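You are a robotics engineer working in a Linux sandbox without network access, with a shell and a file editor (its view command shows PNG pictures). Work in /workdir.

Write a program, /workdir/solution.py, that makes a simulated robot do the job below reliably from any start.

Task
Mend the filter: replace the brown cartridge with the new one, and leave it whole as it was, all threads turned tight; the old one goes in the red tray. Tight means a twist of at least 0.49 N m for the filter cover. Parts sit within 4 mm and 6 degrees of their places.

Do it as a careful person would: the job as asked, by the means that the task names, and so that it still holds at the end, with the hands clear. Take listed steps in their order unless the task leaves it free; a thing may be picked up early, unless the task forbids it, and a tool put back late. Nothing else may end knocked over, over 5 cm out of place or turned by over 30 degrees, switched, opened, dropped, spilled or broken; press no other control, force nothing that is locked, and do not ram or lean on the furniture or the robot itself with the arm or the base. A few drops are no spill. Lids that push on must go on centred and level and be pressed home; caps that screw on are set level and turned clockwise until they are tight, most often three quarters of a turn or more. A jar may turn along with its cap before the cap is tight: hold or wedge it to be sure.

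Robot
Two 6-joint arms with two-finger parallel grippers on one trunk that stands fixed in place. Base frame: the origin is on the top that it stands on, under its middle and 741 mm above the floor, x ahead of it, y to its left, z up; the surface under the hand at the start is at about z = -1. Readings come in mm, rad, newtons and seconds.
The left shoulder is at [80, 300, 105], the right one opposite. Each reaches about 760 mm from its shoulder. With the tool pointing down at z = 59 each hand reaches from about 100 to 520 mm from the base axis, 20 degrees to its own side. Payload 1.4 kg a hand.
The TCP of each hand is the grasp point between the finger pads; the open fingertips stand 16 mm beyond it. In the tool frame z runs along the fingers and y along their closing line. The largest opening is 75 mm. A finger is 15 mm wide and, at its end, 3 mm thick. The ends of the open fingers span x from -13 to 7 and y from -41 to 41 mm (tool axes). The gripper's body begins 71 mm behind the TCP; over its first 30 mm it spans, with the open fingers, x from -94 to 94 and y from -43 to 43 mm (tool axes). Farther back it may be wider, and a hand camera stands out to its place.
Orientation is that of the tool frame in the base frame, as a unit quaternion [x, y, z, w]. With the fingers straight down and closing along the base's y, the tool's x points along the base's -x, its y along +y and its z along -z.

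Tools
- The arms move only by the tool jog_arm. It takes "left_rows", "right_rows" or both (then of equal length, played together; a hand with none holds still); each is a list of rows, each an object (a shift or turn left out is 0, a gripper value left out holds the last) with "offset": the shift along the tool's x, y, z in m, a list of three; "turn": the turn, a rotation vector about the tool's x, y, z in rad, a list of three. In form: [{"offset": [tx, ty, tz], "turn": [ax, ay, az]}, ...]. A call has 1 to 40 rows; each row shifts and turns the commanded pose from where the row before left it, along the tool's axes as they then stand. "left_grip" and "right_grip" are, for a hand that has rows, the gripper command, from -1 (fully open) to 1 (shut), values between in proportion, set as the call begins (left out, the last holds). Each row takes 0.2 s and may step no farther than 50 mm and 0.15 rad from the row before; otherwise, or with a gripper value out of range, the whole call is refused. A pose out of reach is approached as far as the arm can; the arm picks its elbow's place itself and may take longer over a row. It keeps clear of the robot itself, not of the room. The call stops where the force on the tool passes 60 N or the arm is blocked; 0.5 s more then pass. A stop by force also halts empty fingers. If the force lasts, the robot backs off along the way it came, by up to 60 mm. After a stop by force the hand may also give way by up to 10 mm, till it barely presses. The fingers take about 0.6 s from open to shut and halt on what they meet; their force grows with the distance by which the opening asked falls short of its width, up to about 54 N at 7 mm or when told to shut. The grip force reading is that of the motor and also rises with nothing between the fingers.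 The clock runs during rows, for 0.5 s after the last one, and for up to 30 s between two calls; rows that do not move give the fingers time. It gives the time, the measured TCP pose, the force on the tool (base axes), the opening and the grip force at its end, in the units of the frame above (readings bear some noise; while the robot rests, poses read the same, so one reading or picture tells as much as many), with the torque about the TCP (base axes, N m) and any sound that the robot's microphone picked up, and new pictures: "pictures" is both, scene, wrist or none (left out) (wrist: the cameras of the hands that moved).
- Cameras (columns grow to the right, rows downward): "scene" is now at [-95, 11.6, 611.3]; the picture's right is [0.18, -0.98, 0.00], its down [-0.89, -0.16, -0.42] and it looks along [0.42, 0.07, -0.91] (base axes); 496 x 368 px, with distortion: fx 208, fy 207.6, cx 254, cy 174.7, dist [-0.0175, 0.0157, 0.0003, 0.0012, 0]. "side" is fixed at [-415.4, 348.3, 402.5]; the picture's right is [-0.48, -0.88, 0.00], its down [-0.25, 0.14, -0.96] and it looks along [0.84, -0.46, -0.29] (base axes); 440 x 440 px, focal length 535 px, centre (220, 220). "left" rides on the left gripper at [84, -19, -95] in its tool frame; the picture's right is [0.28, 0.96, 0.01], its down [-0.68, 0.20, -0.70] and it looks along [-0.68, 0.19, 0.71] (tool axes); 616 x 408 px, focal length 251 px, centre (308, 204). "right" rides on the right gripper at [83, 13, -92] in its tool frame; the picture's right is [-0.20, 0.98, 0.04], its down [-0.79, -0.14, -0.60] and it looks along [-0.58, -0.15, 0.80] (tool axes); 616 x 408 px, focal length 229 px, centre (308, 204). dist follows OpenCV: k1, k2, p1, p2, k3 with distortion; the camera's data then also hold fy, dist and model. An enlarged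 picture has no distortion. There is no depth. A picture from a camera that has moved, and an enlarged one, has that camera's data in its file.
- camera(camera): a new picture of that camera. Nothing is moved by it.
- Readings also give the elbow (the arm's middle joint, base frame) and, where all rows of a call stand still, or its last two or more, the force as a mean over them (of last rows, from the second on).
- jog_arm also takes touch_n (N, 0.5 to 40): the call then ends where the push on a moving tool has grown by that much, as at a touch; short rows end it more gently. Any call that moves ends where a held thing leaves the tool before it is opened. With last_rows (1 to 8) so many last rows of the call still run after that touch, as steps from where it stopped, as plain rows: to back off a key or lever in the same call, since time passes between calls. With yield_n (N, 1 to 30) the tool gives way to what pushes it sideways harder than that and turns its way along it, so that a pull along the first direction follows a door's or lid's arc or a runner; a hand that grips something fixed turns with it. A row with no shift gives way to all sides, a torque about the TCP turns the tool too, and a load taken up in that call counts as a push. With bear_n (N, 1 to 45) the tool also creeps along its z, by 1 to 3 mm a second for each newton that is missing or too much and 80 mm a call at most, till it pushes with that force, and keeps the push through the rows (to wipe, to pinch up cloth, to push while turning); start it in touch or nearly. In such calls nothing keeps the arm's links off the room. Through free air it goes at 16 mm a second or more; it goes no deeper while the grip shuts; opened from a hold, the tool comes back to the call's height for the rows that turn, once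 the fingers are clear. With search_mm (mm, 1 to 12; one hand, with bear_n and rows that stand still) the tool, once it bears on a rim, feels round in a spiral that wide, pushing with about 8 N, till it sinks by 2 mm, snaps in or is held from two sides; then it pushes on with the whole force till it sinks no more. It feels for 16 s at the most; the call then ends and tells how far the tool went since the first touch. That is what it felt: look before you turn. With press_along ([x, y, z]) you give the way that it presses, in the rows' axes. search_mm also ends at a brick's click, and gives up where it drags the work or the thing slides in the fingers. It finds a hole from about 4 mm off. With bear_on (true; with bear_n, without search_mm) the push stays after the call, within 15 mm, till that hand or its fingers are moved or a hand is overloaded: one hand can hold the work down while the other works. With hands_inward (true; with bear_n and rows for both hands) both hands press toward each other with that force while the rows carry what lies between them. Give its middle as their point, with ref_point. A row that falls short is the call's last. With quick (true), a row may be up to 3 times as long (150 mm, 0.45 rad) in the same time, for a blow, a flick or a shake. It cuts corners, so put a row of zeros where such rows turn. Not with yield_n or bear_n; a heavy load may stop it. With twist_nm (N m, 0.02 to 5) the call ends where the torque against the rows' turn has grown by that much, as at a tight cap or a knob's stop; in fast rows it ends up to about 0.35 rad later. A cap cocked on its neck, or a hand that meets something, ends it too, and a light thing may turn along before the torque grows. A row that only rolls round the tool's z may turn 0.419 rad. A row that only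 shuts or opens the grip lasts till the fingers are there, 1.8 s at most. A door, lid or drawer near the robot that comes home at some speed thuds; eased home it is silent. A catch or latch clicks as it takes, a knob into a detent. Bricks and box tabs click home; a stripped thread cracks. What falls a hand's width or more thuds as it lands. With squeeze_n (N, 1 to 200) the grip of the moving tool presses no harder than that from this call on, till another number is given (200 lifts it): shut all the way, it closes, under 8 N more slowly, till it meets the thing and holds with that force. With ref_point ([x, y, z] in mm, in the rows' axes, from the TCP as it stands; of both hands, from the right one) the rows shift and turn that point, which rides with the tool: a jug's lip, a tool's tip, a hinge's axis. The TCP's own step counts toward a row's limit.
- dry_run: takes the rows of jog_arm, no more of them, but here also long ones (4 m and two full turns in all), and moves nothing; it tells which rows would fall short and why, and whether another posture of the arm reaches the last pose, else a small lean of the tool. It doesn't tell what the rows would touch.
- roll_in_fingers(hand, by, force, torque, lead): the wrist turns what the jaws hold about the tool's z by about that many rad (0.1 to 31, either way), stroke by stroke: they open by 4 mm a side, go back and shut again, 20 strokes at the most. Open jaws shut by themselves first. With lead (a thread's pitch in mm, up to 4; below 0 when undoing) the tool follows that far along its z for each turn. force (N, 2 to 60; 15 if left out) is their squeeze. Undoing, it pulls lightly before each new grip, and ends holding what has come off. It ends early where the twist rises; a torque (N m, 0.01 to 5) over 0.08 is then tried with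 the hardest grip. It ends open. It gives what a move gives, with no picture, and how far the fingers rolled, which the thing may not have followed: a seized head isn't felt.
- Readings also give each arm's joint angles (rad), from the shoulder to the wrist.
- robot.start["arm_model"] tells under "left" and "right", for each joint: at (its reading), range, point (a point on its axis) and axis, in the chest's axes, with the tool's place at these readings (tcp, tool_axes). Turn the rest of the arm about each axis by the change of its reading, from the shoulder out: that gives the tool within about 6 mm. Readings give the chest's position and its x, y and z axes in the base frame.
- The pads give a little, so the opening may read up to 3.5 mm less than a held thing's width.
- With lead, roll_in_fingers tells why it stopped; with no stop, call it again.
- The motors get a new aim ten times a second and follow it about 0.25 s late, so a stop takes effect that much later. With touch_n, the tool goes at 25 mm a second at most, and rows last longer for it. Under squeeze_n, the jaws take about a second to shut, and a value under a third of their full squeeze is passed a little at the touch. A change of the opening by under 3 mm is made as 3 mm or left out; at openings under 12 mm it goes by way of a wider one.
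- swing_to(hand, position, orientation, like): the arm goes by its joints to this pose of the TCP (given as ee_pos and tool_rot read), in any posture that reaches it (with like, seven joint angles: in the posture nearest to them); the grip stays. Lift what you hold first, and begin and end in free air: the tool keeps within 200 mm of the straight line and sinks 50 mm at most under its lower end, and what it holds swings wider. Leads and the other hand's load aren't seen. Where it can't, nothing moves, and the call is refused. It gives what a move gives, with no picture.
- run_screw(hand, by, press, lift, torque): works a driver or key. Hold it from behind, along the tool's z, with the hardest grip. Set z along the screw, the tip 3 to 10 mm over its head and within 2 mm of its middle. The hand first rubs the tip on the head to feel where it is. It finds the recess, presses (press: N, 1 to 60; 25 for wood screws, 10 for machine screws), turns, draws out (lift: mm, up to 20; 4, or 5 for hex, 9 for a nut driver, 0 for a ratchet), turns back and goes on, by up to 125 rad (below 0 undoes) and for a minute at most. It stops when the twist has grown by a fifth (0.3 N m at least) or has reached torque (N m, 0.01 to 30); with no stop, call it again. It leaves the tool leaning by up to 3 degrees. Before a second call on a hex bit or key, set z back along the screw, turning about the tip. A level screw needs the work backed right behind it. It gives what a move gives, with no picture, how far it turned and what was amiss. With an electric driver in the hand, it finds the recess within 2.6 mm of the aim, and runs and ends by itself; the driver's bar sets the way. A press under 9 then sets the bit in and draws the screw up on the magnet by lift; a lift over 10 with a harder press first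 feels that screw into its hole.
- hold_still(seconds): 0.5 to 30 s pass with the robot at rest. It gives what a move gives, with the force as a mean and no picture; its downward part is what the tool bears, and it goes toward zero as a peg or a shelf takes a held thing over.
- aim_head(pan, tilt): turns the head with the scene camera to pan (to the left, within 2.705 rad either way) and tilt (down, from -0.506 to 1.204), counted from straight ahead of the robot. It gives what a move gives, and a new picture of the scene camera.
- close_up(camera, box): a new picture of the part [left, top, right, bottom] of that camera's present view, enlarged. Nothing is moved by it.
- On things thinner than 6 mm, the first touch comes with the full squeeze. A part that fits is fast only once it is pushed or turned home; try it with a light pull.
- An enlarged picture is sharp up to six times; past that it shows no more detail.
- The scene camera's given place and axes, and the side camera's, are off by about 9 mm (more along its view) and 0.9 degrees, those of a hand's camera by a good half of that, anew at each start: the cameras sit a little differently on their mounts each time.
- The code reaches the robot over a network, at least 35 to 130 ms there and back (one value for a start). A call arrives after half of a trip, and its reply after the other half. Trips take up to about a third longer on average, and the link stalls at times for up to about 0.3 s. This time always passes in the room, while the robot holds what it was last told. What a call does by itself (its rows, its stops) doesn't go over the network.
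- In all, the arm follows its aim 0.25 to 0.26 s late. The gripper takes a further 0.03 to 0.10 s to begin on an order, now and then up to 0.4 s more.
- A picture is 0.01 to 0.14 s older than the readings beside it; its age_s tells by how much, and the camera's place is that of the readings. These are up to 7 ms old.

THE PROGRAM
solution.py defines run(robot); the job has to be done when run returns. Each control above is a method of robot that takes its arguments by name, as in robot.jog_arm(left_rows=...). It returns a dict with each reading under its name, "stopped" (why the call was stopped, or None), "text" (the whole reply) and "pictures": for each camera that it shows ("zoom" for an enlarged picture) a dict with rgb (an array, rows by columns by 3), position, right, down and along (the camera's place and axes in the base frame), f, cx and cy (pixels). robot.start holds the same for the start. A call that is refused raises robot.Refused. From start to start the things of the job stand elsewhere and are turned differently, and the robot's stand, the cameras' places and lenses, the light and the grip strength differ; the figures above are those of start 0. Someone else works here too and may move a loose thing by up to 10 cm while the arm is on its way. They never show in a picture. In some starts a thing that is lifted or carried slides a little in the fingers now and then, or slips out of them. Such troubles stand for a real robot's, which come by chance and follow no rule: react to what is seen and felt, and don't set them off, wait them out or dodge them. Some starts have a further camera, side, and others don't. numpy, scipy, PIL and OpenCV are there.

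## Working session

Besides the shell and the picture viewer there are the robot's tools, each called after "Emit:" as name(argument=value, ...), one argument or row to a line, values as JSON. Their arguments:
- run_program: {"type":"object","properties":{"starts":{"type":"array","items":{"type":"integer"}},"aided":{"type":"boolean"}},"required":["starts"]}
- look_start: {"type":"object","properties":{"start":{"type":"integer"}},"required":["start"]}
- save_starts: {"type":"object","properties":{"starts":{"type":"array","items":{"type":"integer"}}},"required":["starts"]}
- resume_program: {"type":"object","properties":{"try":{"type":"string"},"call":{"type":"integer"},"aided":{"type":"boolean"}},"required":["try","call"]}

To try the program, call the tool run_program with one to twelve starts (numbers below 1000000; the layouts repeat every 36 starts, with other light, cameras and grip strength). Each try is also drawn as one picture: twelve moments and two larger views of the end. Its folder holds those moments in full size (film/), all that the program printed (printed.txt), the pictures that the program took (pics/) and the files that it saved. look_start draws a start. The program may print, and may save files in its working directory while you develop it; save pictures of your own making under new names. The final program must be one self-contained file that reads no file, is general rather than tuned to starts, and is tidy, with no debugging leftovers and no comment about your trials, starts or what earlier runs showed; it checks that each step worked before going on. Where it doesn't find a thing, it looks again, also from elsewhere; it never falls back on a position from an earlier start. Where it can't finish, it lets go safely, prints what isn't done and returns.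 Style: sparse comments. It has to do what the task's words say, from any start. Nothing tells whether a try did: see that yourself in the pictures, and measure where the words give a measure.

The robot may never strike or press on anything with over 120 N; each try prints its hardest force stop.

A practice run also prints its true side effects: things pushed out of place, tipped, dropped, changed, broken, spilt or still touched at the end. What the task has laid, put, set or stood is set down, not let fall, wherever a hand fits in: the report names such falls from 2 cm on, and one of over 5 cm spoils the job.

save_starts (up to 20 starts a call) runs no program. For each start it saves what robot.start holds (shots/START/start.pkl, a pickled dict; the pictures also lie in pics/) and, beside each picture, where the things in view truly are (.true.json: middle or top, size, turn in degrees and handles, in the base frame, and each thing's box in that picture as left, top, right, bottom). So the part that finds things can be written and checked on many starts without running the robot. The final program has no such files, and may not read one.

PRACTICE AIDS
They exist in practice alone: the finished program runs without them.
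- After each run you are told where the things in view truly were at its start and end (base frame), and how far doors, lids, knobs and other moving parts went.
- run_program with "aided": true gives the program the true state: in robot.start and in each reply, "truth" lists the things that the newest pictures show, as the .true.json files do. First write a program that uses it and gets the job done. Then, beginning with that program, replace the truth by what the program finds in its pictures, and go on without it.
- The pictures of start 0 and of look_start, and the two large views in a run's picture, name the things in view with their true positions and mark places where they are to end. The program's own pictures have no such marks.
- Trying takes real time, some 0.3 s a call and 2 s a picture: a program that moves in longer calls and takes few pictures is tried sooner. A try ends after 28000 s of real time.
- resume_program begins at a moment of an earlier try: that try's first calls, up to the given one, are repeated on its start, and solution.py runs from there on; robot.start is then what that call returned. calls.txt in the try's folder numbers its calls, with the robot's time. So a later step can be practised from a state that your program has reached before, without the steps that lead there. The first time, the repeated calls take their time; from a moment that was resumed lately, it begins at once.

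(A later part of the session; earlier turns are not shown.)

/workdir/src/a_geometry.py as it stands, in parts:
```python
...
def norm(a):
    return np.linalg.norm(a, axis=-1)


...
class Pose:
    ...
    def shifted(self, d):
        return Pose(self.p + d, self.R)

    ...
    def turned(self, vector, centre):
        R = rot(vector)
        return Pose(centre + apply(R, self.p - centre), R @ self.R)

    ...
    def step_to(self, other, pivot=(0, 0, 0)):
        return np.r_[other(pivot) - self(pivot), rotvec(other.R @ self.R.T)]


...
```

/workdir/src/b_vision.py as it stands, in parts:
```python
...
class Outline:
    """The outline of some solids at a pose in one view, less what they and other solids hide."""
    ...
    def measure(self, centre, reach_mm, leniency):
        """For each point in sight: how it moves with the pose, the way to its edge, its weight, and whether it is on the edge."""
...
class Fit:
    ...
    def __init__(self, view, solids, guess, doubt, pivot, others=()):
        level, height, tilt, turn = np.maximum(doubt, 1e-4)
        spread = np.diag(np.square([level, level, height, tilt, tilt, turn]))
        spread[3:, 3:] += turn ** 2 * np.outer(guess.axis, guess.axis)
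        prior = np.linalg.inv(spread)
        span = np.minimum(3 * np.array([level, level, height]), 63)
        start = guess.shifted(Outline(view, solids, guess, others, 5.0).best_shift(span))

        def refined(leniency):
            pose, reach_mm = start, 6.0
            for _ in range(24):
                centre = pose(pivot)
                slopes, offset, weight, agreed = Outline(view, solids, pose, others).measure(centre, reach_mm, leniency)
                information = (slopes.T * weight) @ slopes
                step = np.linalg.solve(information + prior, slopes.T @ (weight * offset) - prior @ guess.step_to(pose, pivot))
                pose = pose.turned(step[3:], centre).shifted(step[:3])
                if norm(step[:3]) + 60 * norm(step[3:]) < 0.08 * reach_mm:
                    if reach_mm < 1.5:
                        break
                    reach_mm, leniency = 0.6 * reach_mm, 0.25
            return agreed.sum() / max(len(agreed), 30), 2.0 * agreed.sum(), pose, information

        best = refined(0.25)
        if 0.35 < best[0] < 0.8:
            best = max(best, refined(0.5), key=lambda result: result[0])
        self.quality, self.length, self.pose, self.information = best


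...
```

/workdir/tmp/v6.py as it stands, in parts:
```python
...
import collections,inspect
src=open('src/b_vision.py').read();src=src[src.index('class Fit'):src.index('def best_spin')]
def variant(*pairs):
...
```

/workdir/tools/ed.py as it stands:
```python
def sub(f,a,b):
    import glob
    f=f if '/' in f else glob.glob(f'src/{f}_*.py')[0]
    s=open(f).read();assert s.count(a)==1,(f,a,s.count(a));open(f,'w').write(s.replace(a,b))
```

View /workdir/tmp/a.png

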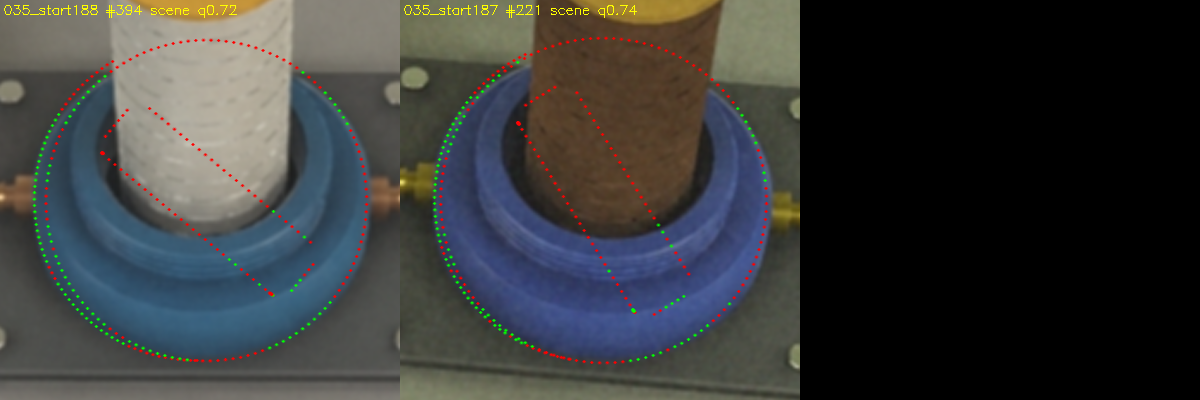

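```bash
cd /workdir && python3 - <<'E'
exec(open('tools/ed.py').read())
s=open('src/b_vision.py').read()
a,b=s.index('        def refined(leniency):'),s.index('        best = refined(0.25)')
s=s[:a]+'''        def refined(first_leniency):
            pose = start
            for reach_mm, leniency in ((6, first_leniency), (3.6, 0.25), (2.2, 0.25), (1.3, 0.25)):
                for _ in range(7):
                    centre = pose(pivot)
                    slopes, offset, weight, agreed = Outline(view, solids, pose, others).measure(centre, reach_mm, leniency)
                    information = (slopes.T * weight) @ slopes
                    step = np.linalg.solve(information + prior, slopes.T @ (weight * offset) - prior @ guess.step_to(pose, pivot))
                    pose = pose.turned(step[3:], centre).shifted(step[:3])
                    if norm(step[:3]) + 60 * norm(step[3:]) < 0.08 * reach_mm:
                        break
            return agreed.sum() / max(len(agreed), 30), 2.0 * agreed.sum(), pose, information

'''+s[b:]
open('src/b_vision.py','w').write(s)
E
python3 tools/cases.py '035_start18[78]' "thing=='cover' and cam=='scene' and ok and c['length']<600" 0 | cut -c1-200; ls runs/035_start189; grep -aE "^ *57[345]\b" runs/035_start189/calls.txt | cut -c1-400; for r in 024_start113 024_start114 030_start154 030_start146 030_start147; do grep -a -B4 -m1 -E "Tz([345]\.|0\.5[35]).* w(3.|17)" runs/$r/log.txt | sed -E 's/ +/ /g' | cut -c1-140; echo; done
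```

```text
('cover', 'scene', False) 4 old [0.72 0.72 0.73] new [0.4  0.4  0.41 0.42] shift [10.27 11.64]
calls.txt
film
film.png
log.txt
pics
printed.txt
rec.pkl
solution.py
573 976.2 s jog_arm
574 982.6 s jog_arm
575 984.8 s jog_arm
 578 954 match> cover left ok q0.95 L390 d[-0.1 -0.2 0.0][-0.2 -0.1 0.7] at[288.9 -42.6 103.7] y176 t0.3 T[284 -46 107] y-6 t0 
 579 956 follow> l[285 -41 196] az-3 ln50 e[2.7 0.4 -0.3]0.6 F[-2 -1 2] Tz0.09 w48 
 580 958 follow> l[281 -43 180] az-4 ln50 e[-1.1 -1.3 -1.5]0.3 F[1 -6 3] Tz0.07 w48 
 581 960 fingers> l 0 -> 15.7 force 58.1 at[281.6 -40.2 180.0] 
 582 966 follow> l[285 -33 181] az-89 ln48 e[-6.2 2.1 1.8]17.3 F[-11 -7 -1] Tz3.47 w35 

 521 924 match> cover left ok q0.93 L392 d[0.1 -0.3 0.3][-0.1 0.1 0.7] at[315.2 -119.6 103.7] y167 t0.1 T[311 -122 105] y-14 t0 
 522 926 follow> l[310 -116 199] az-13 ln50 e[2.0 2.1 2.4]0.3 F[-2 -0 2] Tz0.07 w48 
 523 928 follow> l[308 -119 181] az-13 ln50 e[-0.4 -1.6 -0.5]0.3 F[3 -7 4] Tz0.01 w48 
 524 929 fingers> l 0 -> 15.6 force 58.6 at[308.9 -117.1 181.0] 
 525 936 follow> l[310 -111 183] az-94 ln47 e[-7.1 2.6 2.9]21.2 F[-15 -6 1] Tz4.45 w37 

 536 880 match> cover left ok q0.90 L362 d[-0.2 0.1 0.5][-0.0 0.2 0.6] at[353.7 -39.6 102.3] y178 t0.2 T[339 -43 104] y-3 t0 
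 537 882 follow> l[348 -39 195] az-2 ln50 e[0.7 0.6 0.1]0.3 F[-1 -0 3] Tz0.1 w48 
 538 883 follow> l[349 -40 179] az-2 ln50 e[1.3 -0.6 -1.5]0.4 F[2 -7 4] Tz0.09 w48 
 539 884 fingers> l 0 -> 15.5 force 51.1 at[349.0 -39.5 178.7] 
 540 892 follow> l[349 -33 183] az-84 ln47 e[-5.7 1.7 4.9]24.1 F[-15 -10 2] Tz5.43 w39 

 545 891 follow> l[353 5 193] az1 ln50 e[-1.7 -0.7 -2.4]0.2 F[-0 -1 2] Tz0.06 w48 
 546 892 follow> l[355 4 181] az1 ln50 e[0.2 -1.5 0.3]0.3 F[1 -6 3] Tz0.05 w48 
 547 893 fingers> l 0 -> 15.5 force 58.7 at[355.1 5.1 180.8] 
 548 897 TEXT ['stopped in row 14 (left hand): the torque grew by the amount asked; the commanded pose is now the measured one']
 548 897 follow> l[357 7 180] az-36 ln51 e[-4.8 -4.8 -0.0]54.8 F[-0 -3 -0] Tz0.53 w17 

 525 912 follow> l[276 -62 194] az-5 ln50 e[0.4 0.0 -1.3]0.3 F[-1 -2 3] Tz0.09 w48 
 526 913 follow> l[277 -62 178] az-5 ln50 e[1.1 -0.3 -1.8]0.1 F[2 -7 2] Tz0.03 w48 
 527 914 fingers> l 0 -> 15.8 force 54.9 at[276.5 -61.4 178.6] 
 528 918 TEXT ['stopped in row 17 (left hand): the torque grew by the amount asked; the commanded pose is now the measured one']
 528 918 follow> l[277 -60 177] az-52 ln50 e[-6.4 -2.9 -0.3]45.8 F[-0 -4 1] Tz0.55 w17 
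```

```bash
cd /workdir && wc -l src/*.py && cat tools/build.py tools/ed.py
```

```text
  163 src/a_geometry.py
  317 src/b_vision.py
  162 src/c_parts.py
   62 src/d_survey.py
  208 src/e_arm.py
  276 src/f_world.py
  623 src/g_job.py
 1811 total
# build.py [final] [exp.py] [RUN:CALL]   (exp.py defines exp(job); RUN:CALL embeds the state for resume_program)
import glob,sys,pickle,base64,zlib
s=''.join(open(f).read() for f in sorted(glob.glob('src/*.py')))
if 'final' not in sys.argv: s+=open('tools/hooks.py').read()
for f in sys.argv[1:]:
    if f.endswith('.py'):
        t=open(f).read();s+=t+('\nDev.exp = exp\n' if 'def exp(' in t else '')
    if ':' in f:
        run,n=f.split(':');r=pickle.load(open(f'runs/{run}/rec.pkl','rb'))
        last=r['calls'][int(n)-1-min(r['snaps'])+(1 if min(r['snaps']) else 0)][2]
        s+=f"\nDev.resumes.append(pickle.loads(zlib.decompress(base64.b64decode({base64.b64encode(zlib.compress(pickle.dumps((r['start'],r['snaps'][int(n)],int(n),list(last['left_ee_pos'])+list(last['right_ee_pos'])+[last['time_s']]))))!r}))))\n"
open('solution.py','w').write(s);compile(s,'solution.py','exec');print(len(s.splitlines()),'lines')
def sub(f,a,b):
    import glob
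    f=f if '/' in f else glob.glob(f'src/{f}_*.py')[0]
    s=open(f).read();assert s.count(a)==1,(f,a,s.count(a));open(f,'w').write(s.replace(a,b))
```

```bash
cd /workdir && cat src/g_job.py
```

```text
# ---------------------------------------------------------------- the job

def backed(tool):
    return tool.shifted(25 * UP - 45 * tool.axis)


def opening(width):
    return min(width + 32, Arm.OPEN)


class Place:
    """Where a part goes: at a height on its host, or on the bare table. It comes in from entry mm above."""

    def __init__(self, host, height, entry, pushes=()):
        self.host, self.height, self.entry, self.pushes = host, height, entry, pushes
        self.leeway = 6 if pushes else 16

    @property
    def point(self):
        return self.host.pose(self.height * UP)


class Job:
    FIRST_TURN = -35 * DEG
    TIGHT_NM = 1.2

    def __init__(self, robot):
        world = self.world = World(robot)
        self.aside = Place(None, 0, 20)
        self.homes = {world.old: Place(world.tray, TRAY_FLOOR, 45), world.new: Place(world.base, CARTRIDGE_SEAT, 36, [3]),
                      world.plug: Place(world.new, PLUG_SEAT, 20, [12, 24, 4]), world.cover: Place(world.base, COVER_LOOSE, 130, [4])}
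        self.surveyed = self.reviewed = self.tight = self.cocked = False

    def park(self, *arms):
        for arm in arms or self.world.arms:
            self.world.travel(arm, arm.rest)

    def in_filter(self, part):
        return not part.lost and norm((part.spot - self.world.base.pose.p)[:2]) < 45

    def at_home(self, part):
        if part.lost or self.world.holder(part):
            return False
        miss = part.centre - self.homes[part].point - part.middle
        if part is self.world.old:
            return norm(miss[:2]) < 55 and miss[2] < 10
        return norm(miss[:2]) < 9 and abs(miss[2]) < 7 and np.sin(part.pose.tilt) < 0.2

    # -------- looking

    def look_round(self, found):
        if found():
            return True
        for pan in (-0.45, 0.45):
            self.world.turn_head(pan)
            if seen := found():
                break
        self.world.turn_head(0.0)
        return seen

    def seats(self, part):
        """Poses in which a part may have come to rest in its place, or leaning in the filter."""
        base = self.world.base.pose
        tilt, azimuth = np.vstack([[0, 0], grid(np.array([7, 15, 23, 31]) * DEG, np.arange(0, 360, 15) * DEG)]).T
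        leaning = base.raised(part.seat).turned(tilt[:, None] * about(UP, azimuth)[..., 0], base(12 * UP)).raised(20 * tilt)
        return [Pose(self.homes[part].point), *leaning]

    def locate(self, thing):
        """Looks with the head, then with each free hand's camera from above the table."""
        world = self.world
        hints = self.seats(thing) if self.surveyed and thing in self.homes else []
        if self.look_round(lambda: world.find(thing, hints=hints)):
            return True
        for arm in (arm for arm in world.arms if not arm.load and thing is not world.leaflet):
            for turn in np.array([0, -35, -70, 35]) * DEG * np.sign(arm.foot[1]):
                posture = arm.chain.inverse(Pose(arm.foot * [1, 1, 0] + about(UP, turn) @ [300, 0, 260], aim(turn, 42 * DEG)))
                if thing.lost and np.isfinite(world.strain(arm, posture[None], room=35)[0]):
                    world.travel(arm, posture)
                    any(world.find(thing, camera, hints) for camera in (arm.hand, "scene"))
            self.park(arm)
        return not thing.lost

    def take_stock(self):
        world = self.world
        world.turn_head(0.0)
        for arm in world.arms:
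            world.register_fingers(arm, world.photo(arm.hand))
            if arm.pose.p[2] < 160:
                arm.move(Pose(arm.pose.p + 38 * UP, aim(0.0, 15 * DEG)))
        if world.base.lost and not self.look_round(world.find_filter):
            raise Trouble("the filter is nowhere to be seen")
        for thing in (world.leaflet, world.tray, world.new):
            world.find(thing)
        self.park()
        for thing in (world.leaflet, world.tray, world.new):
            thing.pose = None
            if not self.locate(thing) and thing is not world.leaflet:
                raise Trouble(f"the {thing.name} is nowhere to be seen")
        for arm in world.arms:
            self.calibrate(arm)
        world.register(world.close_up(world.base.pose(90 * UP), 120))
        self.surveyed = self.reviewed = True

    def calibrate(self, arm):
        world, good = self.world, 0
        arm.resync()
        for swing in np.array([0, 30, -30]) * DEG:
            postures = (world.viewpoint(arm, world.base.pose.p, 195, swing, room) for room in ((20,) if good else (40, 32, 24)))
            posture = next((posture for posture in postures if posture is not None), None)
            if posture is not None:
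                world.travel(arm, posture)
                view = world.photo(arm.hand)
                world.register_fingers(arm, view)
                good += world.register_whole(view) and world.register(view)
        self.park(arm)
        if not good:
            raise Trouble(f"the {arm.hand} hand's camera does not make out the filter")

    def review(self):
        """Finds every loose thing again, with the arms out of the way."""
        world = self.world
        self.park()
        for thing in (world.leaflet, world.tray, world.cover, world.old, world.new, world.plug):
            if not world.holder(thing) and not self.in_filter(thing) and thing.pose is not None:
                if not self.locate(thing) and thing not in (world.leaflet, world.old):
                    raise Trouble(f"the {thing.name} is nowhere to be seen")
        world.photo("scene")
        self.reviewed = True

    def sight(self, arm, thing):
        """Measures a standing thing with the hand's camera."""
        world = self.world
        view = world.photo(arm.hand)
        seen = world.register(view)
        if not (thing is world.cover and world.threaded):
            seen = world.match(thing, view, thing.pose, [6, 6 if world.holder(thing) else 3, 3 / thing.extent, 0.1])
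            if not seen and thing is world.tray:
                seen = world.match(thing, world.close_up(thing.centre, 150), thing.pose, [6, 1, 0.01, 0.1])
            thing.pose, thing.lost = seen.pose if seen else thing.pose, not seen
        if not seen:
            raise Trouble(f"the {thing.name} is not where it was")

    # -------- taking hold

    def goal_points(self, arm, part, place):
        return place.point[None] if place.host else self.world.free_spots(arm, part)[:48:4]

    def best_goal(self, arm, part, grip, place, points):
        """The cost and the pose of the part for the easiest way to set it on one of these points."""
        world, best = self.world, (np.inf, None)
        for rank, point in enumerate(points):
            if best[0] < 6 * rank:
                break
            goals = spins(360, 15).shifted(point)
            tools = ends = goals @ grip.inverse()
            if place is self.homes[world.cover]:
                ends = tools.turned(self.FIRST_TURN * UP, point)
            stages = tools, backed(ends), tools.raised(place.entry + 12)
            cost = sum(world.strain(arm, arm.chain.inverse(poses), Arm.OPEN, world.stack(point) + [part]) for poses in stages)
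            best = min(best, (cost.min() + 6 * rank, goals[cost.argmin()]), key=lambda option: option[0])
        return best

    def best_hold(self, part, place, lifted):
        world, options = self.world, []
        sides = Pose([side.p for side, _ in part.sides], [side.R for side, _ in part.sides])
        widths = np.array([width for _, width in part.sides])
        for arm in world.arms:
            points = self.goal_points(arm, part, place)
            for hold in part.holds:
                tools = part.pose @ sides @ hold
                cost = sum(world.strain(arm, arm.chain.inverse(poses), opening(widths.max()), world.stack(part.spot))
                           for poses in (tools, backed(tools), lifted @ sides @ hold)) + 4 * (widths - widths.min())
                k = cost.argmin()
                if np.isfinite(cost[k]):
                    there = self.best_goal(arm, part, hold.inverse(), place, points)[0]
                    odd = ((np.pi - hold.tilt - part.best_lean) / (5 * DEG)) ** 2
                    options.append((cost[k] + there + odd + 40 * arm.faults, arm, sides[k] @ hold, widths[k]))
        options = [option for option in options if np.isfinite(option[0])]
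        return min(options, key=lambda option: option[0])[1:] if options else None

    def grasp(self, arm, part, hold, width):
        world = self.world
        if not world.holder(part):
            self.park(world.other(arm))
        if abs(arm.width - opening(width)) > 4:
            arm.fingers(opening(width))
        planned = part.pose @ hold
        world.travel(arm, arm.chain.inverse(backed(planned)))
        self.sight(arm, part)
        if norm(planned.step_to(part.pose @ hold)[3:]) > 22 * DEG:
            raise Trouble(f"the {part.name} is not turned as it seemed")
        hover = 15 * (part.pose.axis if world.holder(part) else UP)
        arm.move((part.pose @ hold).shifted(hover), pace=20)
        if not (part is world.cover and world.threaded):
            self.sight(arm, part)
            arm.settle((part.pose @ hold).shifted(hover), 2.5)
        arm.settle(part.pose @ hold, 1.6 if part is world.plug else 2.5)
        arm.fingers(0, part.squeeze)
        if part is world.plug:  # both of its ends look alike, but one is thicker
            felt = min(part.knob, part.spigot, key=lambda end: abs(arm.width - end + 1))
            part.pose, width = part.pose if felt == width else part.pose @ part.flip, felt
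        if abs(arm.width - width + 1) > 4:
            raise Trouble(f"the {arm.hand} hand did not get hold of the {part.name}")

    def let_go(self, arm):
        if arm.gripping:
            width = arm.width
            arm.relax()
            if arm.load:
                arm.load.pose, arm.load = arm.pose @ arm.grip, None
                arm.fingers(width + 10)
                arm.move(arm.pose.raised(3), free=False)
            arm.fingers(opening(width))
        for away in (backed(arm.pose), arm.pose.raised(35), arm.pose.shifted(-45 * arm.pose.axis)):
            if arm.reaches(away):
                arm.move(away, pace=20)
                break

    @staticmethod
    def comes_up(arm, pull=18):
        """Pulls on the held part. If it stays, the hand goes back down."""
        start = arm.pose
        arm.move(start.raised(pull), pace=10, free=False)
        if arm.pose.p[2] > start.p[2] + pull / 4:
            return True
        arm.move(start, free=False)
        return False

    @staticmethod
    def hoist(arm, start, height):
        """Goes straight up till the hand is that far above start."""
        now = arm.pose.p[2] - start.p[2]
        for rise in np.linspace(now, height, max(int(np.ceil((height - now) / 30)), 1) + 1)[1:]:
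            arm.move(start.raised(rise), pace=10)

    def lift_clear(self, arm):
        """Looks how the part sits in the fingers, and lifts it on if it hangs too low."""
        world, part = self.world, arm.load
        self.check_grip(arm, world.photo(arm.hand), part.play)
        gap = part.bottom - max([thing.top for thing in world.stack(part.spot)], default=world.table)
        if gap < 10:
            self.hoist(arm, arm.pose, 20 - gap)

    def seated(self, part):
        return Pose(self.world.base.pose(part.seat * UP), part.pose.righted().R)

    def rock_out(self, arm, cartridge):
        """Rocks the held plug from side to side till it lifts aside and the cartridge stays where it stood."""
        world, start, mouth = self.world, arm.pose, (PLUG_SEAT + 10) * UP
        for angle in np.array([13, -16, 19, -22, 25, -25]) * DEG:
            side = np.sign(angle) * start.R[:, 1]
            rocked = start.turned(abs(angle) * np.cross(side, UP), cartridge.pose(mouth) - 22 * side)
            if not arm.reaches(rocked.shifted(np.outer([0, 1], 18 * side + 12 * UP))):
                continue
            arm.move(rocked, pace=8, free=False)
            arm.move(rocked.shifted(side * dot(side, rocked.p - arm.pose.p)).raised(8), pace=8, free=False)
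            arm.move(rocked.shifted(18 * side + 12 * UP), pace=8, free=False)
            fit = world.match(cartridge, world.photo(arm.hand), cartridge.pose, [3, 2, 0.03, 0])
            if fit and dot(side, arm.load.centre - fit.pose(mouth)) > 9:
                arm.move(start.raised(24))
                return
            arm.move(start, pace=8, free=False)
        self.let_go(arm)
        raise Trouble("the guide plug sticks in the cartridge")

    def take(self, part, place):
        world = self.world
        below = [thing for thing in world.stack(part.spot) if thing is not part]
        clear = 25 + max([thing.top for thing in below], default=world.table + 10)
        leans = part is not world.plug and self.in_filter(part) and 5 * DEG < part.pose.tilt < 45 * DEG
        lift = clear - (world.table + part.seat if leans else part.bottom)
        lifted = (self.seated(part) if leans else part.pose).raised(lift)
        choice = self.best_hold(part, place, lifted)
        if choice is None:
            place, choice = self.aside, self.best_hold(part, self.aside, lifted)
        if choice is None:
            raise Trouble(f"no hand can get at the {part.name}")
        arm, hold, width = choice
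        self.grasp(arm, part, hold, width)
        if isinstance(part, Cartridge) and hold.p[2] < part.middle[2]:
            part.pose = part.pose @ part.flip
        start, part.origin = arm.pose, part.pose
        arm.load, arm.grip = part, start.inverse() @ part.pose
        cartridges = [thing for thing in below if isinstance(thing, Cartridge)]
        if leans:
            start = self.seated(part) @ arm.grip.inverse()
            arm.move(start.raised(18), pace=8, free=False)
            arm.settle(start.raised(18), 2.5)
        elif part is world.plug and cartridges:
            self.rock_out(arm, cartridges[0])
        elif world.base in below and not self.comes_up(arm, 18 if part is world.cover else 45):
            world.threaded = self.cocked = part is world.cover
            self.let_go(arm)
            raise Trouble(f"the {part.name} does not come up")
        self.hoist(arm, start, lift)
        self.lift_clear(arm)
        return arm, place

    def turn_over(self, giver):
        """Holds the plug out by its spigot, for the other hand to take its knob."""
        world, plug, taker = self.world, giver.load, self.world.other(giver)
        across = about(np.cross(UP, unit(taker.foot - giver.foot)), 90 * DEG)
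        offers = Pose(grid([140, 200, 260], [-80, 0, 80], [120, 200, 280])[:, None], across) @ spins(360, 30)
        given, taken = offers @ giver.grip.inverse(), offers @ plug.holds[1]
        costs = [sum(world.strain(arm, arm.chain.inverse(poses)) for poses in (tools, backed(tools)))
                 for arm, tools in ((giver, given), (taker, taken))]
        cost = costs[0][:, :, None] + costs[1][:, None, :]
        if not np.isfinite(cost.min()):
            raise Trouble("there is no room to turn the guide plug over")
        point, give, take = np.unravel_index(cost.argmin(), cost.shape)
        world.travel(giver, giver.chain.inverse(given[point, give]))
        plug.pose = giver.pose @ giver.grip
        self.grasp(taker, plug, offers[point, give].inverse() @ taken[point, take], plug.knob)
        giver.load, taker.load, taker.grip = None, plug, taker.pose.inverse() @ plug.pose
        self.let_go(giver)
        self.park(giver)
        return taker

    # -------- setting down

    def check_grip(self, arm, view, doubt):
        part = arm.load
        pivot = arm.grip.inverse().p * UP
        for pitch, slide in ((0, 0), (12, 0), (-12, 0), (25, 0), (-25, 0), (0, 16), (0, 32)):
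            guess = part.slid(view, arm.pose @ arm.grip.turned([0, pitch * DEG, 0], np.zeros(3)) @ Pose(-slide * UP))
            fit = self.world.match(part, view, guess, doubt, pivot)
            if fit:
                part.pose, arm.grip = fit.pose, arm.pose.inverse() @ fit.pose
                break

    def check_collar(self, arm):
        world = self.world
        height = (arm.pose.p[2] - world.table) / 2
        view = world.close_up(world.base.pose(0.9 * height * UP), height + 20)
        world.register(view)
        self.check_grip(arm, view, [2, 0.7, 0.03, 0.02])

    def line_up(self, arm, place, goal):
        """Brings the held part upright over its place, as the cameras see both. Returns the part's goal."""
        world, part, host = self.world, arm.load, place.host
        for _ in range(3):
            view = world.photo(arm.hand)
            world.register(view)
            self.check_grip(arm, view, part.play)
            if host in (world.new, world.tray):
                self.sight(arm, host)
            elif host and part is world.cover:
                self.check_collar(arm)
            if host:
                if norm(place.point - goal.p) > 25:
                    raise Trouble(f"the {host.name} has been moved")
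                goal = Pose(place.point, goal.R)
            miss = part.pose.step_to(goal)
            arm.settle(goal.raised(place.entry) @ arm.grip.inverse())
            if norm(miss[:2]) < 5 and norm(miss[3:5]) < 3 * DEG:
                break
        return goal

    @staticmethod
    def descend(arm, tool, entry):
        """Goes down to just above the seat. False if the part is held up on the way."""
        for height in np.linspace(entry, 12, int(np.ceil((entry - 12) / 22)) + 1)[1:]:
            arm.move(tool.raised(height), pace=10, free=False)
            if arm.pose.p[2] > tool.p[2] + height + 7:
                return False
            arm.settle(tool.raised(height), 2.5)
        return True

    @staticmethod
    def touch_down(arm, tool, place):
        """Goes down till the part rests, and pushes on it. False if it rests too high."""
        for depth in (1.5, 4.5, 8, 12, 16, 20):
            arm.move(tool.raised(-depth), pace=5, free=False)
            if arm.pose.p[2] > tool.p[2] - depth + 2.5:
                break
        seat = arm.pose
        for push in place.pushes if seat.p[2] < tool.p[2] + place.leeway + 2 else ():
            arm.move(seat, free=False, push=push)
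        return arm.pose.p[2] < tool.p[2] + place.leeway

    def engage(self, arm, goal, place):
        """Sets the cover on the neck, feeling round its middle, till the thread holds against a pull."""
        for offset in [(0, 0), (0, 0), (2, 0), (-2, 0), (0, 2), (0, -2), (4, 0), (-4, 0), (2, 3), (-2, -3), (2, -3), (-2, 3)]:
            self.check_collar(arm)
            tool = goal.shifted([*offset, 0]) @ arm.grip.inverse()
            arm.settle(tool.raised(8), 1.2)
            if self.touch_down(arm, tool, place):
                self.turn(arm, self.FIRST_TURN, pace=14, push=place.pushes[-1], twist_nm=0.9)
                if not self.comes_up(arm):
                    self.world.threaded, self.tight = True, False
                    return True
            arm.move(tool.raised(14))
        return False

    def put(self, arm, place):
        world, part = self.world, arm.load
        goal = self.best_goal(arm, part, arm.grip, place, self.goal_points(arm, part, place))[1]
        if goal is None:
            raise Trouble(f"the {arm.hand} hand cannot bring the {part.name} to its place")
        world.travel(arm, arm.chain.inverse(goal.raised(place.entry + 12) @ arm.grip.inverse()))
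        for _ in range(3):
            goal = self.line_up(arm, place, goal)
            tool = goal @ arm.grip.inverse()
            if self.descend(arm, tool, place.entry):
                if self.engage(arm, goal, place) if place is self.homes[world.cover] else self.touch_down(arm, tool, place):
                    self.let_go(arm)
                    part.pose = Pose(goal.p, about(UP, part.pose.yaw))
                    self.sight(arm, part)
                    return
            self.hoist(arm, tool, place.entry + 10)
        raise Trouble(f"the {part.name} does not go down into its place")

    def carry(self, part, place):
        arm = self.world.holder(part)
        if arm is None:
            arm, place = self.take(part, place)
        elif arm.faults > 1:
            place = self.aside
        if part is self.world.plug and arm.grip.axis[2] > 0:
            arm = self.turn_over(arm)
        self.put(arm, place)
        self.reviewed = False

    # -------- the thread

    def best_stroke(self, sense):
        """The arms take turns, each handing over halfway between their headings."""
        world, cover, options = self.world, self.world.cover, []
        axis = cover.pose.p
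        for arm, hold, (side, width) in itertools.product(world.arms, cover.holds, cover.sides):
            heading = arm.heading(axis)
            handover = heading + sense * (sense * (world.other(arm).heading(axis) - heading) % np.pi) / 2
            tool = cover.pose @ side @ hold
            wanted = sense * wrap(handover - bearing(tool.axis))
            if not -10 * DEG < wanted < 150 * DEG:
                continue
            angles = np.linspace(0, max(wanted, 25 * DEG), 9)
            sweep = tool.turned(np.outer(sense * angles, UP), axis)
            cost = sum(world.strain(arm, arm.chain.inverse(poses), opening(width), world.stack(axis), 8) for poses in (sweep, backed(sweep)))
            n = np.isfinite(np.cumsum(cost)).sum()
            if n > 2:
                odd = ((np.pi - hold.tilt - cover.best_lean) / (3 * DEG)) ** 2
                lifts = sense > 0 and arm.slack(arm.chain.inverse(sweep[:n].raised(150))).max() > 0.05
                cost = cost[:n].max() / 2 + odd + 2 * width + 40 * arm.faults - angles[n - 1] / DEG - 20 * lifts
                options.append((cost, arm, side @ hold, width, sense * angles[n - 1]))
        if not options:
            raise Trouble("no hand can turn the cover's handle")
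        return min(options, key=lambda option: option[0])[1:]

    def grip_handle(self, sense):
        self.park()
        arm, hold, width, angle = self.best_stroke(sense)
        self.grasp(arm, self.world.cover, hold, width)
        return arm, angle

    def spun(self, tool, angles):
        return tool.turned(np.multiply.outer(angles, UP), self.world.base.pose.p).raised(PITCH * angles / (2 * np.pi))

    def turn(self, arm, angle, pace=30, **options):
        """Turns the gripped cover. Returns how far it went."""
        cover, before = self.world.cover, arm.pose
        arm.follow(arm.chain.inverse(self.spun(before, np.linspace(0, angle, 13)[1:])), pace, free=False, **options)
        turned = before.step_to(arm.pose)[5]
        cover.pose = self.spun(cover.pose, turned)
        return turned

    def unscrew(self):
        """Turns the cover stroke by stroke till it comes off. A stretched arm leaves the pull to the other one."""
        world, cover = self.world, self.world.cover
        lift, total, pulls = self.homes[cover].entry + 12, 0.0, False
        self.tight = False
        for _ in range(24):
            arm, angle = self.grip_handle(1)
            angles, limit = np.linspace(0, angle, 13)[1:], 1.2 if total > 60 * DEG else 3.0
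            slack = arm.slack(arm.chain.inverse(self.spun(arm.pose, angles).raised(lift)))
            stretched = np.pi - arm.pose.tilt > 62 * DEG
            turned, pulls = 0.0, slack.max() > 0 and not (stretched and pulls)
            if pulls:
                turned = self.turn(arm, angles[np.argmax(np.minimum(slack, 0.2) - 0.05 * np.abs(angles - angle / 2))], twist_nm=limit)
                seat, cover.origin = arm.pose, cover.pose
                arm.load, arm.grip = cover, seat.inverse() @ cover.pose
                if self.comes_up(arm):
                    world.threaded = self.cocked = False
                    self.hoist(arm, seat if arm.reaches(seat.raised(lift)) else self.spun(seat, angles[slack.argmax()] - turned), lift)
                    return
                arm.load = None
            if angle - turned > 8 * DEG:
                turned += self.turn(arm, angle - turned, twist_nm=limit)
            total += turned
            self.let_go(arm)
        raise Trouble("the cover does not come off")

    def snug(self, arm):
        """Turns on in small steps, reading the twist after each. True when it is tight, False when it runs freely."""
        cover, before, width, twist, tight = self.world.cover, arm.pose, arm.width, 0.0, False
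        for k in range(1, 25):
            tool = self.spun(before, -1.5 * DEG * k)
            if tight or k > 2 and twist < 0.35 or not arm.reaches(backed(tool)):
                break
            arm.move(tool, pace=8, free=False)
            twist, pried = arm.reading("torque")[2], arm.width > width + 4
            tight = twist > self.TIGHT_NM * (0.75 if pried else 1)
        cover.pose = self.spun(cover.pose, before.step_to(arm.pose)[5])
        return tight

    def screw_down(self):
        world, total = self.world, 0.0
        for _ in range(20):
            arm, angle = self.grip_handle(-1)
            start = arm.pose
            for _ in range(4):
                left = angle - start.step_to(arm.pose)[5]
                if self.tight or left > -6 * DEG:
                    break
                short = self.turn(arm, left, pace=24, twist_nm=0.6) - left > 6 * DEG
                self.tight = (short or arm.reading("torque")[2] > 0.45) and self.snug(arm)
            total += start.step_to(arm.pose)[5]
            self.let_go(arm)
            if self.tight:
                self.sight(arm, world.cover)
                if total < -4 * np.pi or world.cover.pose.p[2] < world.table + COVER_SHUT + 3:
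                    self.reviewed = False
                    return
                break
        self.tight, self.cocked = False, True
        raise Trouble("the cover does not run down its thread")

    # -------- the order of work

    def next_move(self):
        """The part that has to be moved next and its place, if there is one."""
        world = self.world
        cover, plug, old, new = world.cover, world.plug, world.old, world.new
        if self.in_filter(cover) and (self.cocked or not (self.at_home(new) and self.at_home(plug))):
            return cover, self.aside
        if self.in_filter(plug) and not self.at_home(new):
            return plug, self.aside
        due = [part for part in (old, new, plug) if not self.at_home(part) and not part.lost] + [cover] * (not world.threaded)
        return (due[0], self.homes[due[0]]) if due else (None, None)

    def step(self):
        """Does the next thing that is due. False when nothing is left."""
        world = self.world
        if not self.surveyed:
            self.take_stock()
        if not self.reviewed:
            self.review()
        part, place = self.next_move()
        for arm in world.arms:
            if arm.load and arm.load is not part:
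                part, place = arm.load, self.aside
        if part is world.cover and world.threaded:
            self.unscrew()
        elif part:
            self.carry(part, place)
        elif not self.tight:
            self.screw_down()
        else:
            return False
        return True

    def withdraw(self, arm):
        """Frees an arm after a mishap. It keeps a part that it still carries."""
        world, part = self.world, arm.load
        arm.jog([], still=3)
        if part and not arm.gripping:
            part.pose, part.lost, arm.load = part.origin, not world.threaded or part is not world.cover, None
        if arm.load and not (part is world.cover and world.threaded):
            self.lift_clear(arm)
        elif arm.gripping or any(thing.top > arm.pose.p[2] - 30 for thing in world.stack(arm.pose.p)):
            self.let_go(arm)
        self.park(arm)

    def give_up(self, arm):
        """Sets down what the arm holds, on a free place or else right below, and moves it clear."""
        if arm.load and arm.gripping:
            with contextlib.suppress(Trouble):
                self.withdraw(arm)
                self.put(arm, self.aside)
        with contextlib.suppress(Trouble):
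            while arm.load and arm.gripping:
                height = arm.pose.p[2]
                arm.move(arm.pose.raised(-12), free=False)
                if arm.pose.p[2] > height - 5:
                    self.let_go(arm)
            self.withdraw(arm)

    def left_undone(self):
        world = self.world
        if not self.surveyed:
            return ["the filter has not been opened"]
        steps = [(self.at_home(world.old), "the old cartridge is not in the red tray"),
                 (self.at_home(world.new), "the new cartridge is not in the filter"),
                 (self.at_home(world.plug), "the guide plug is not on the new cartridge"),
                 (self.tight, "the cover is not screwed on tight")]
        return [words for done, words in steps if not done]

    def work(self):
        world, failures = self.world, 0
        for _ in range(36):
            try:
                for arm in sorted(world.arms, key=lambda one: one.load is not None) if failures else ():
                    self.withdraw(arm)
                if not self.step():
                    break
                failures = 0
            except Trouble as trouble:
                print(f"Mishap: {trouble}.")
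                failures, self.reviewed = failures + 1, False
                if failures > 5:
                    break
            world.variety = 8.0 * failures
            for arm in world.arms:
                busy = arm.load is not None or norm((arm.joints - arm.rest) * arm.LEVERS) > 40
                arm.faults = arm.faults + busy if failures else 0
        undone = self.left_undone()
        for arm in world.arms if undone else ():
            self.give_up(arm)
        print("Not done: " + "; ".join(undone) + "." if undone else "The filter is mended.")


def run(robot):
    Job(robot).work()
```

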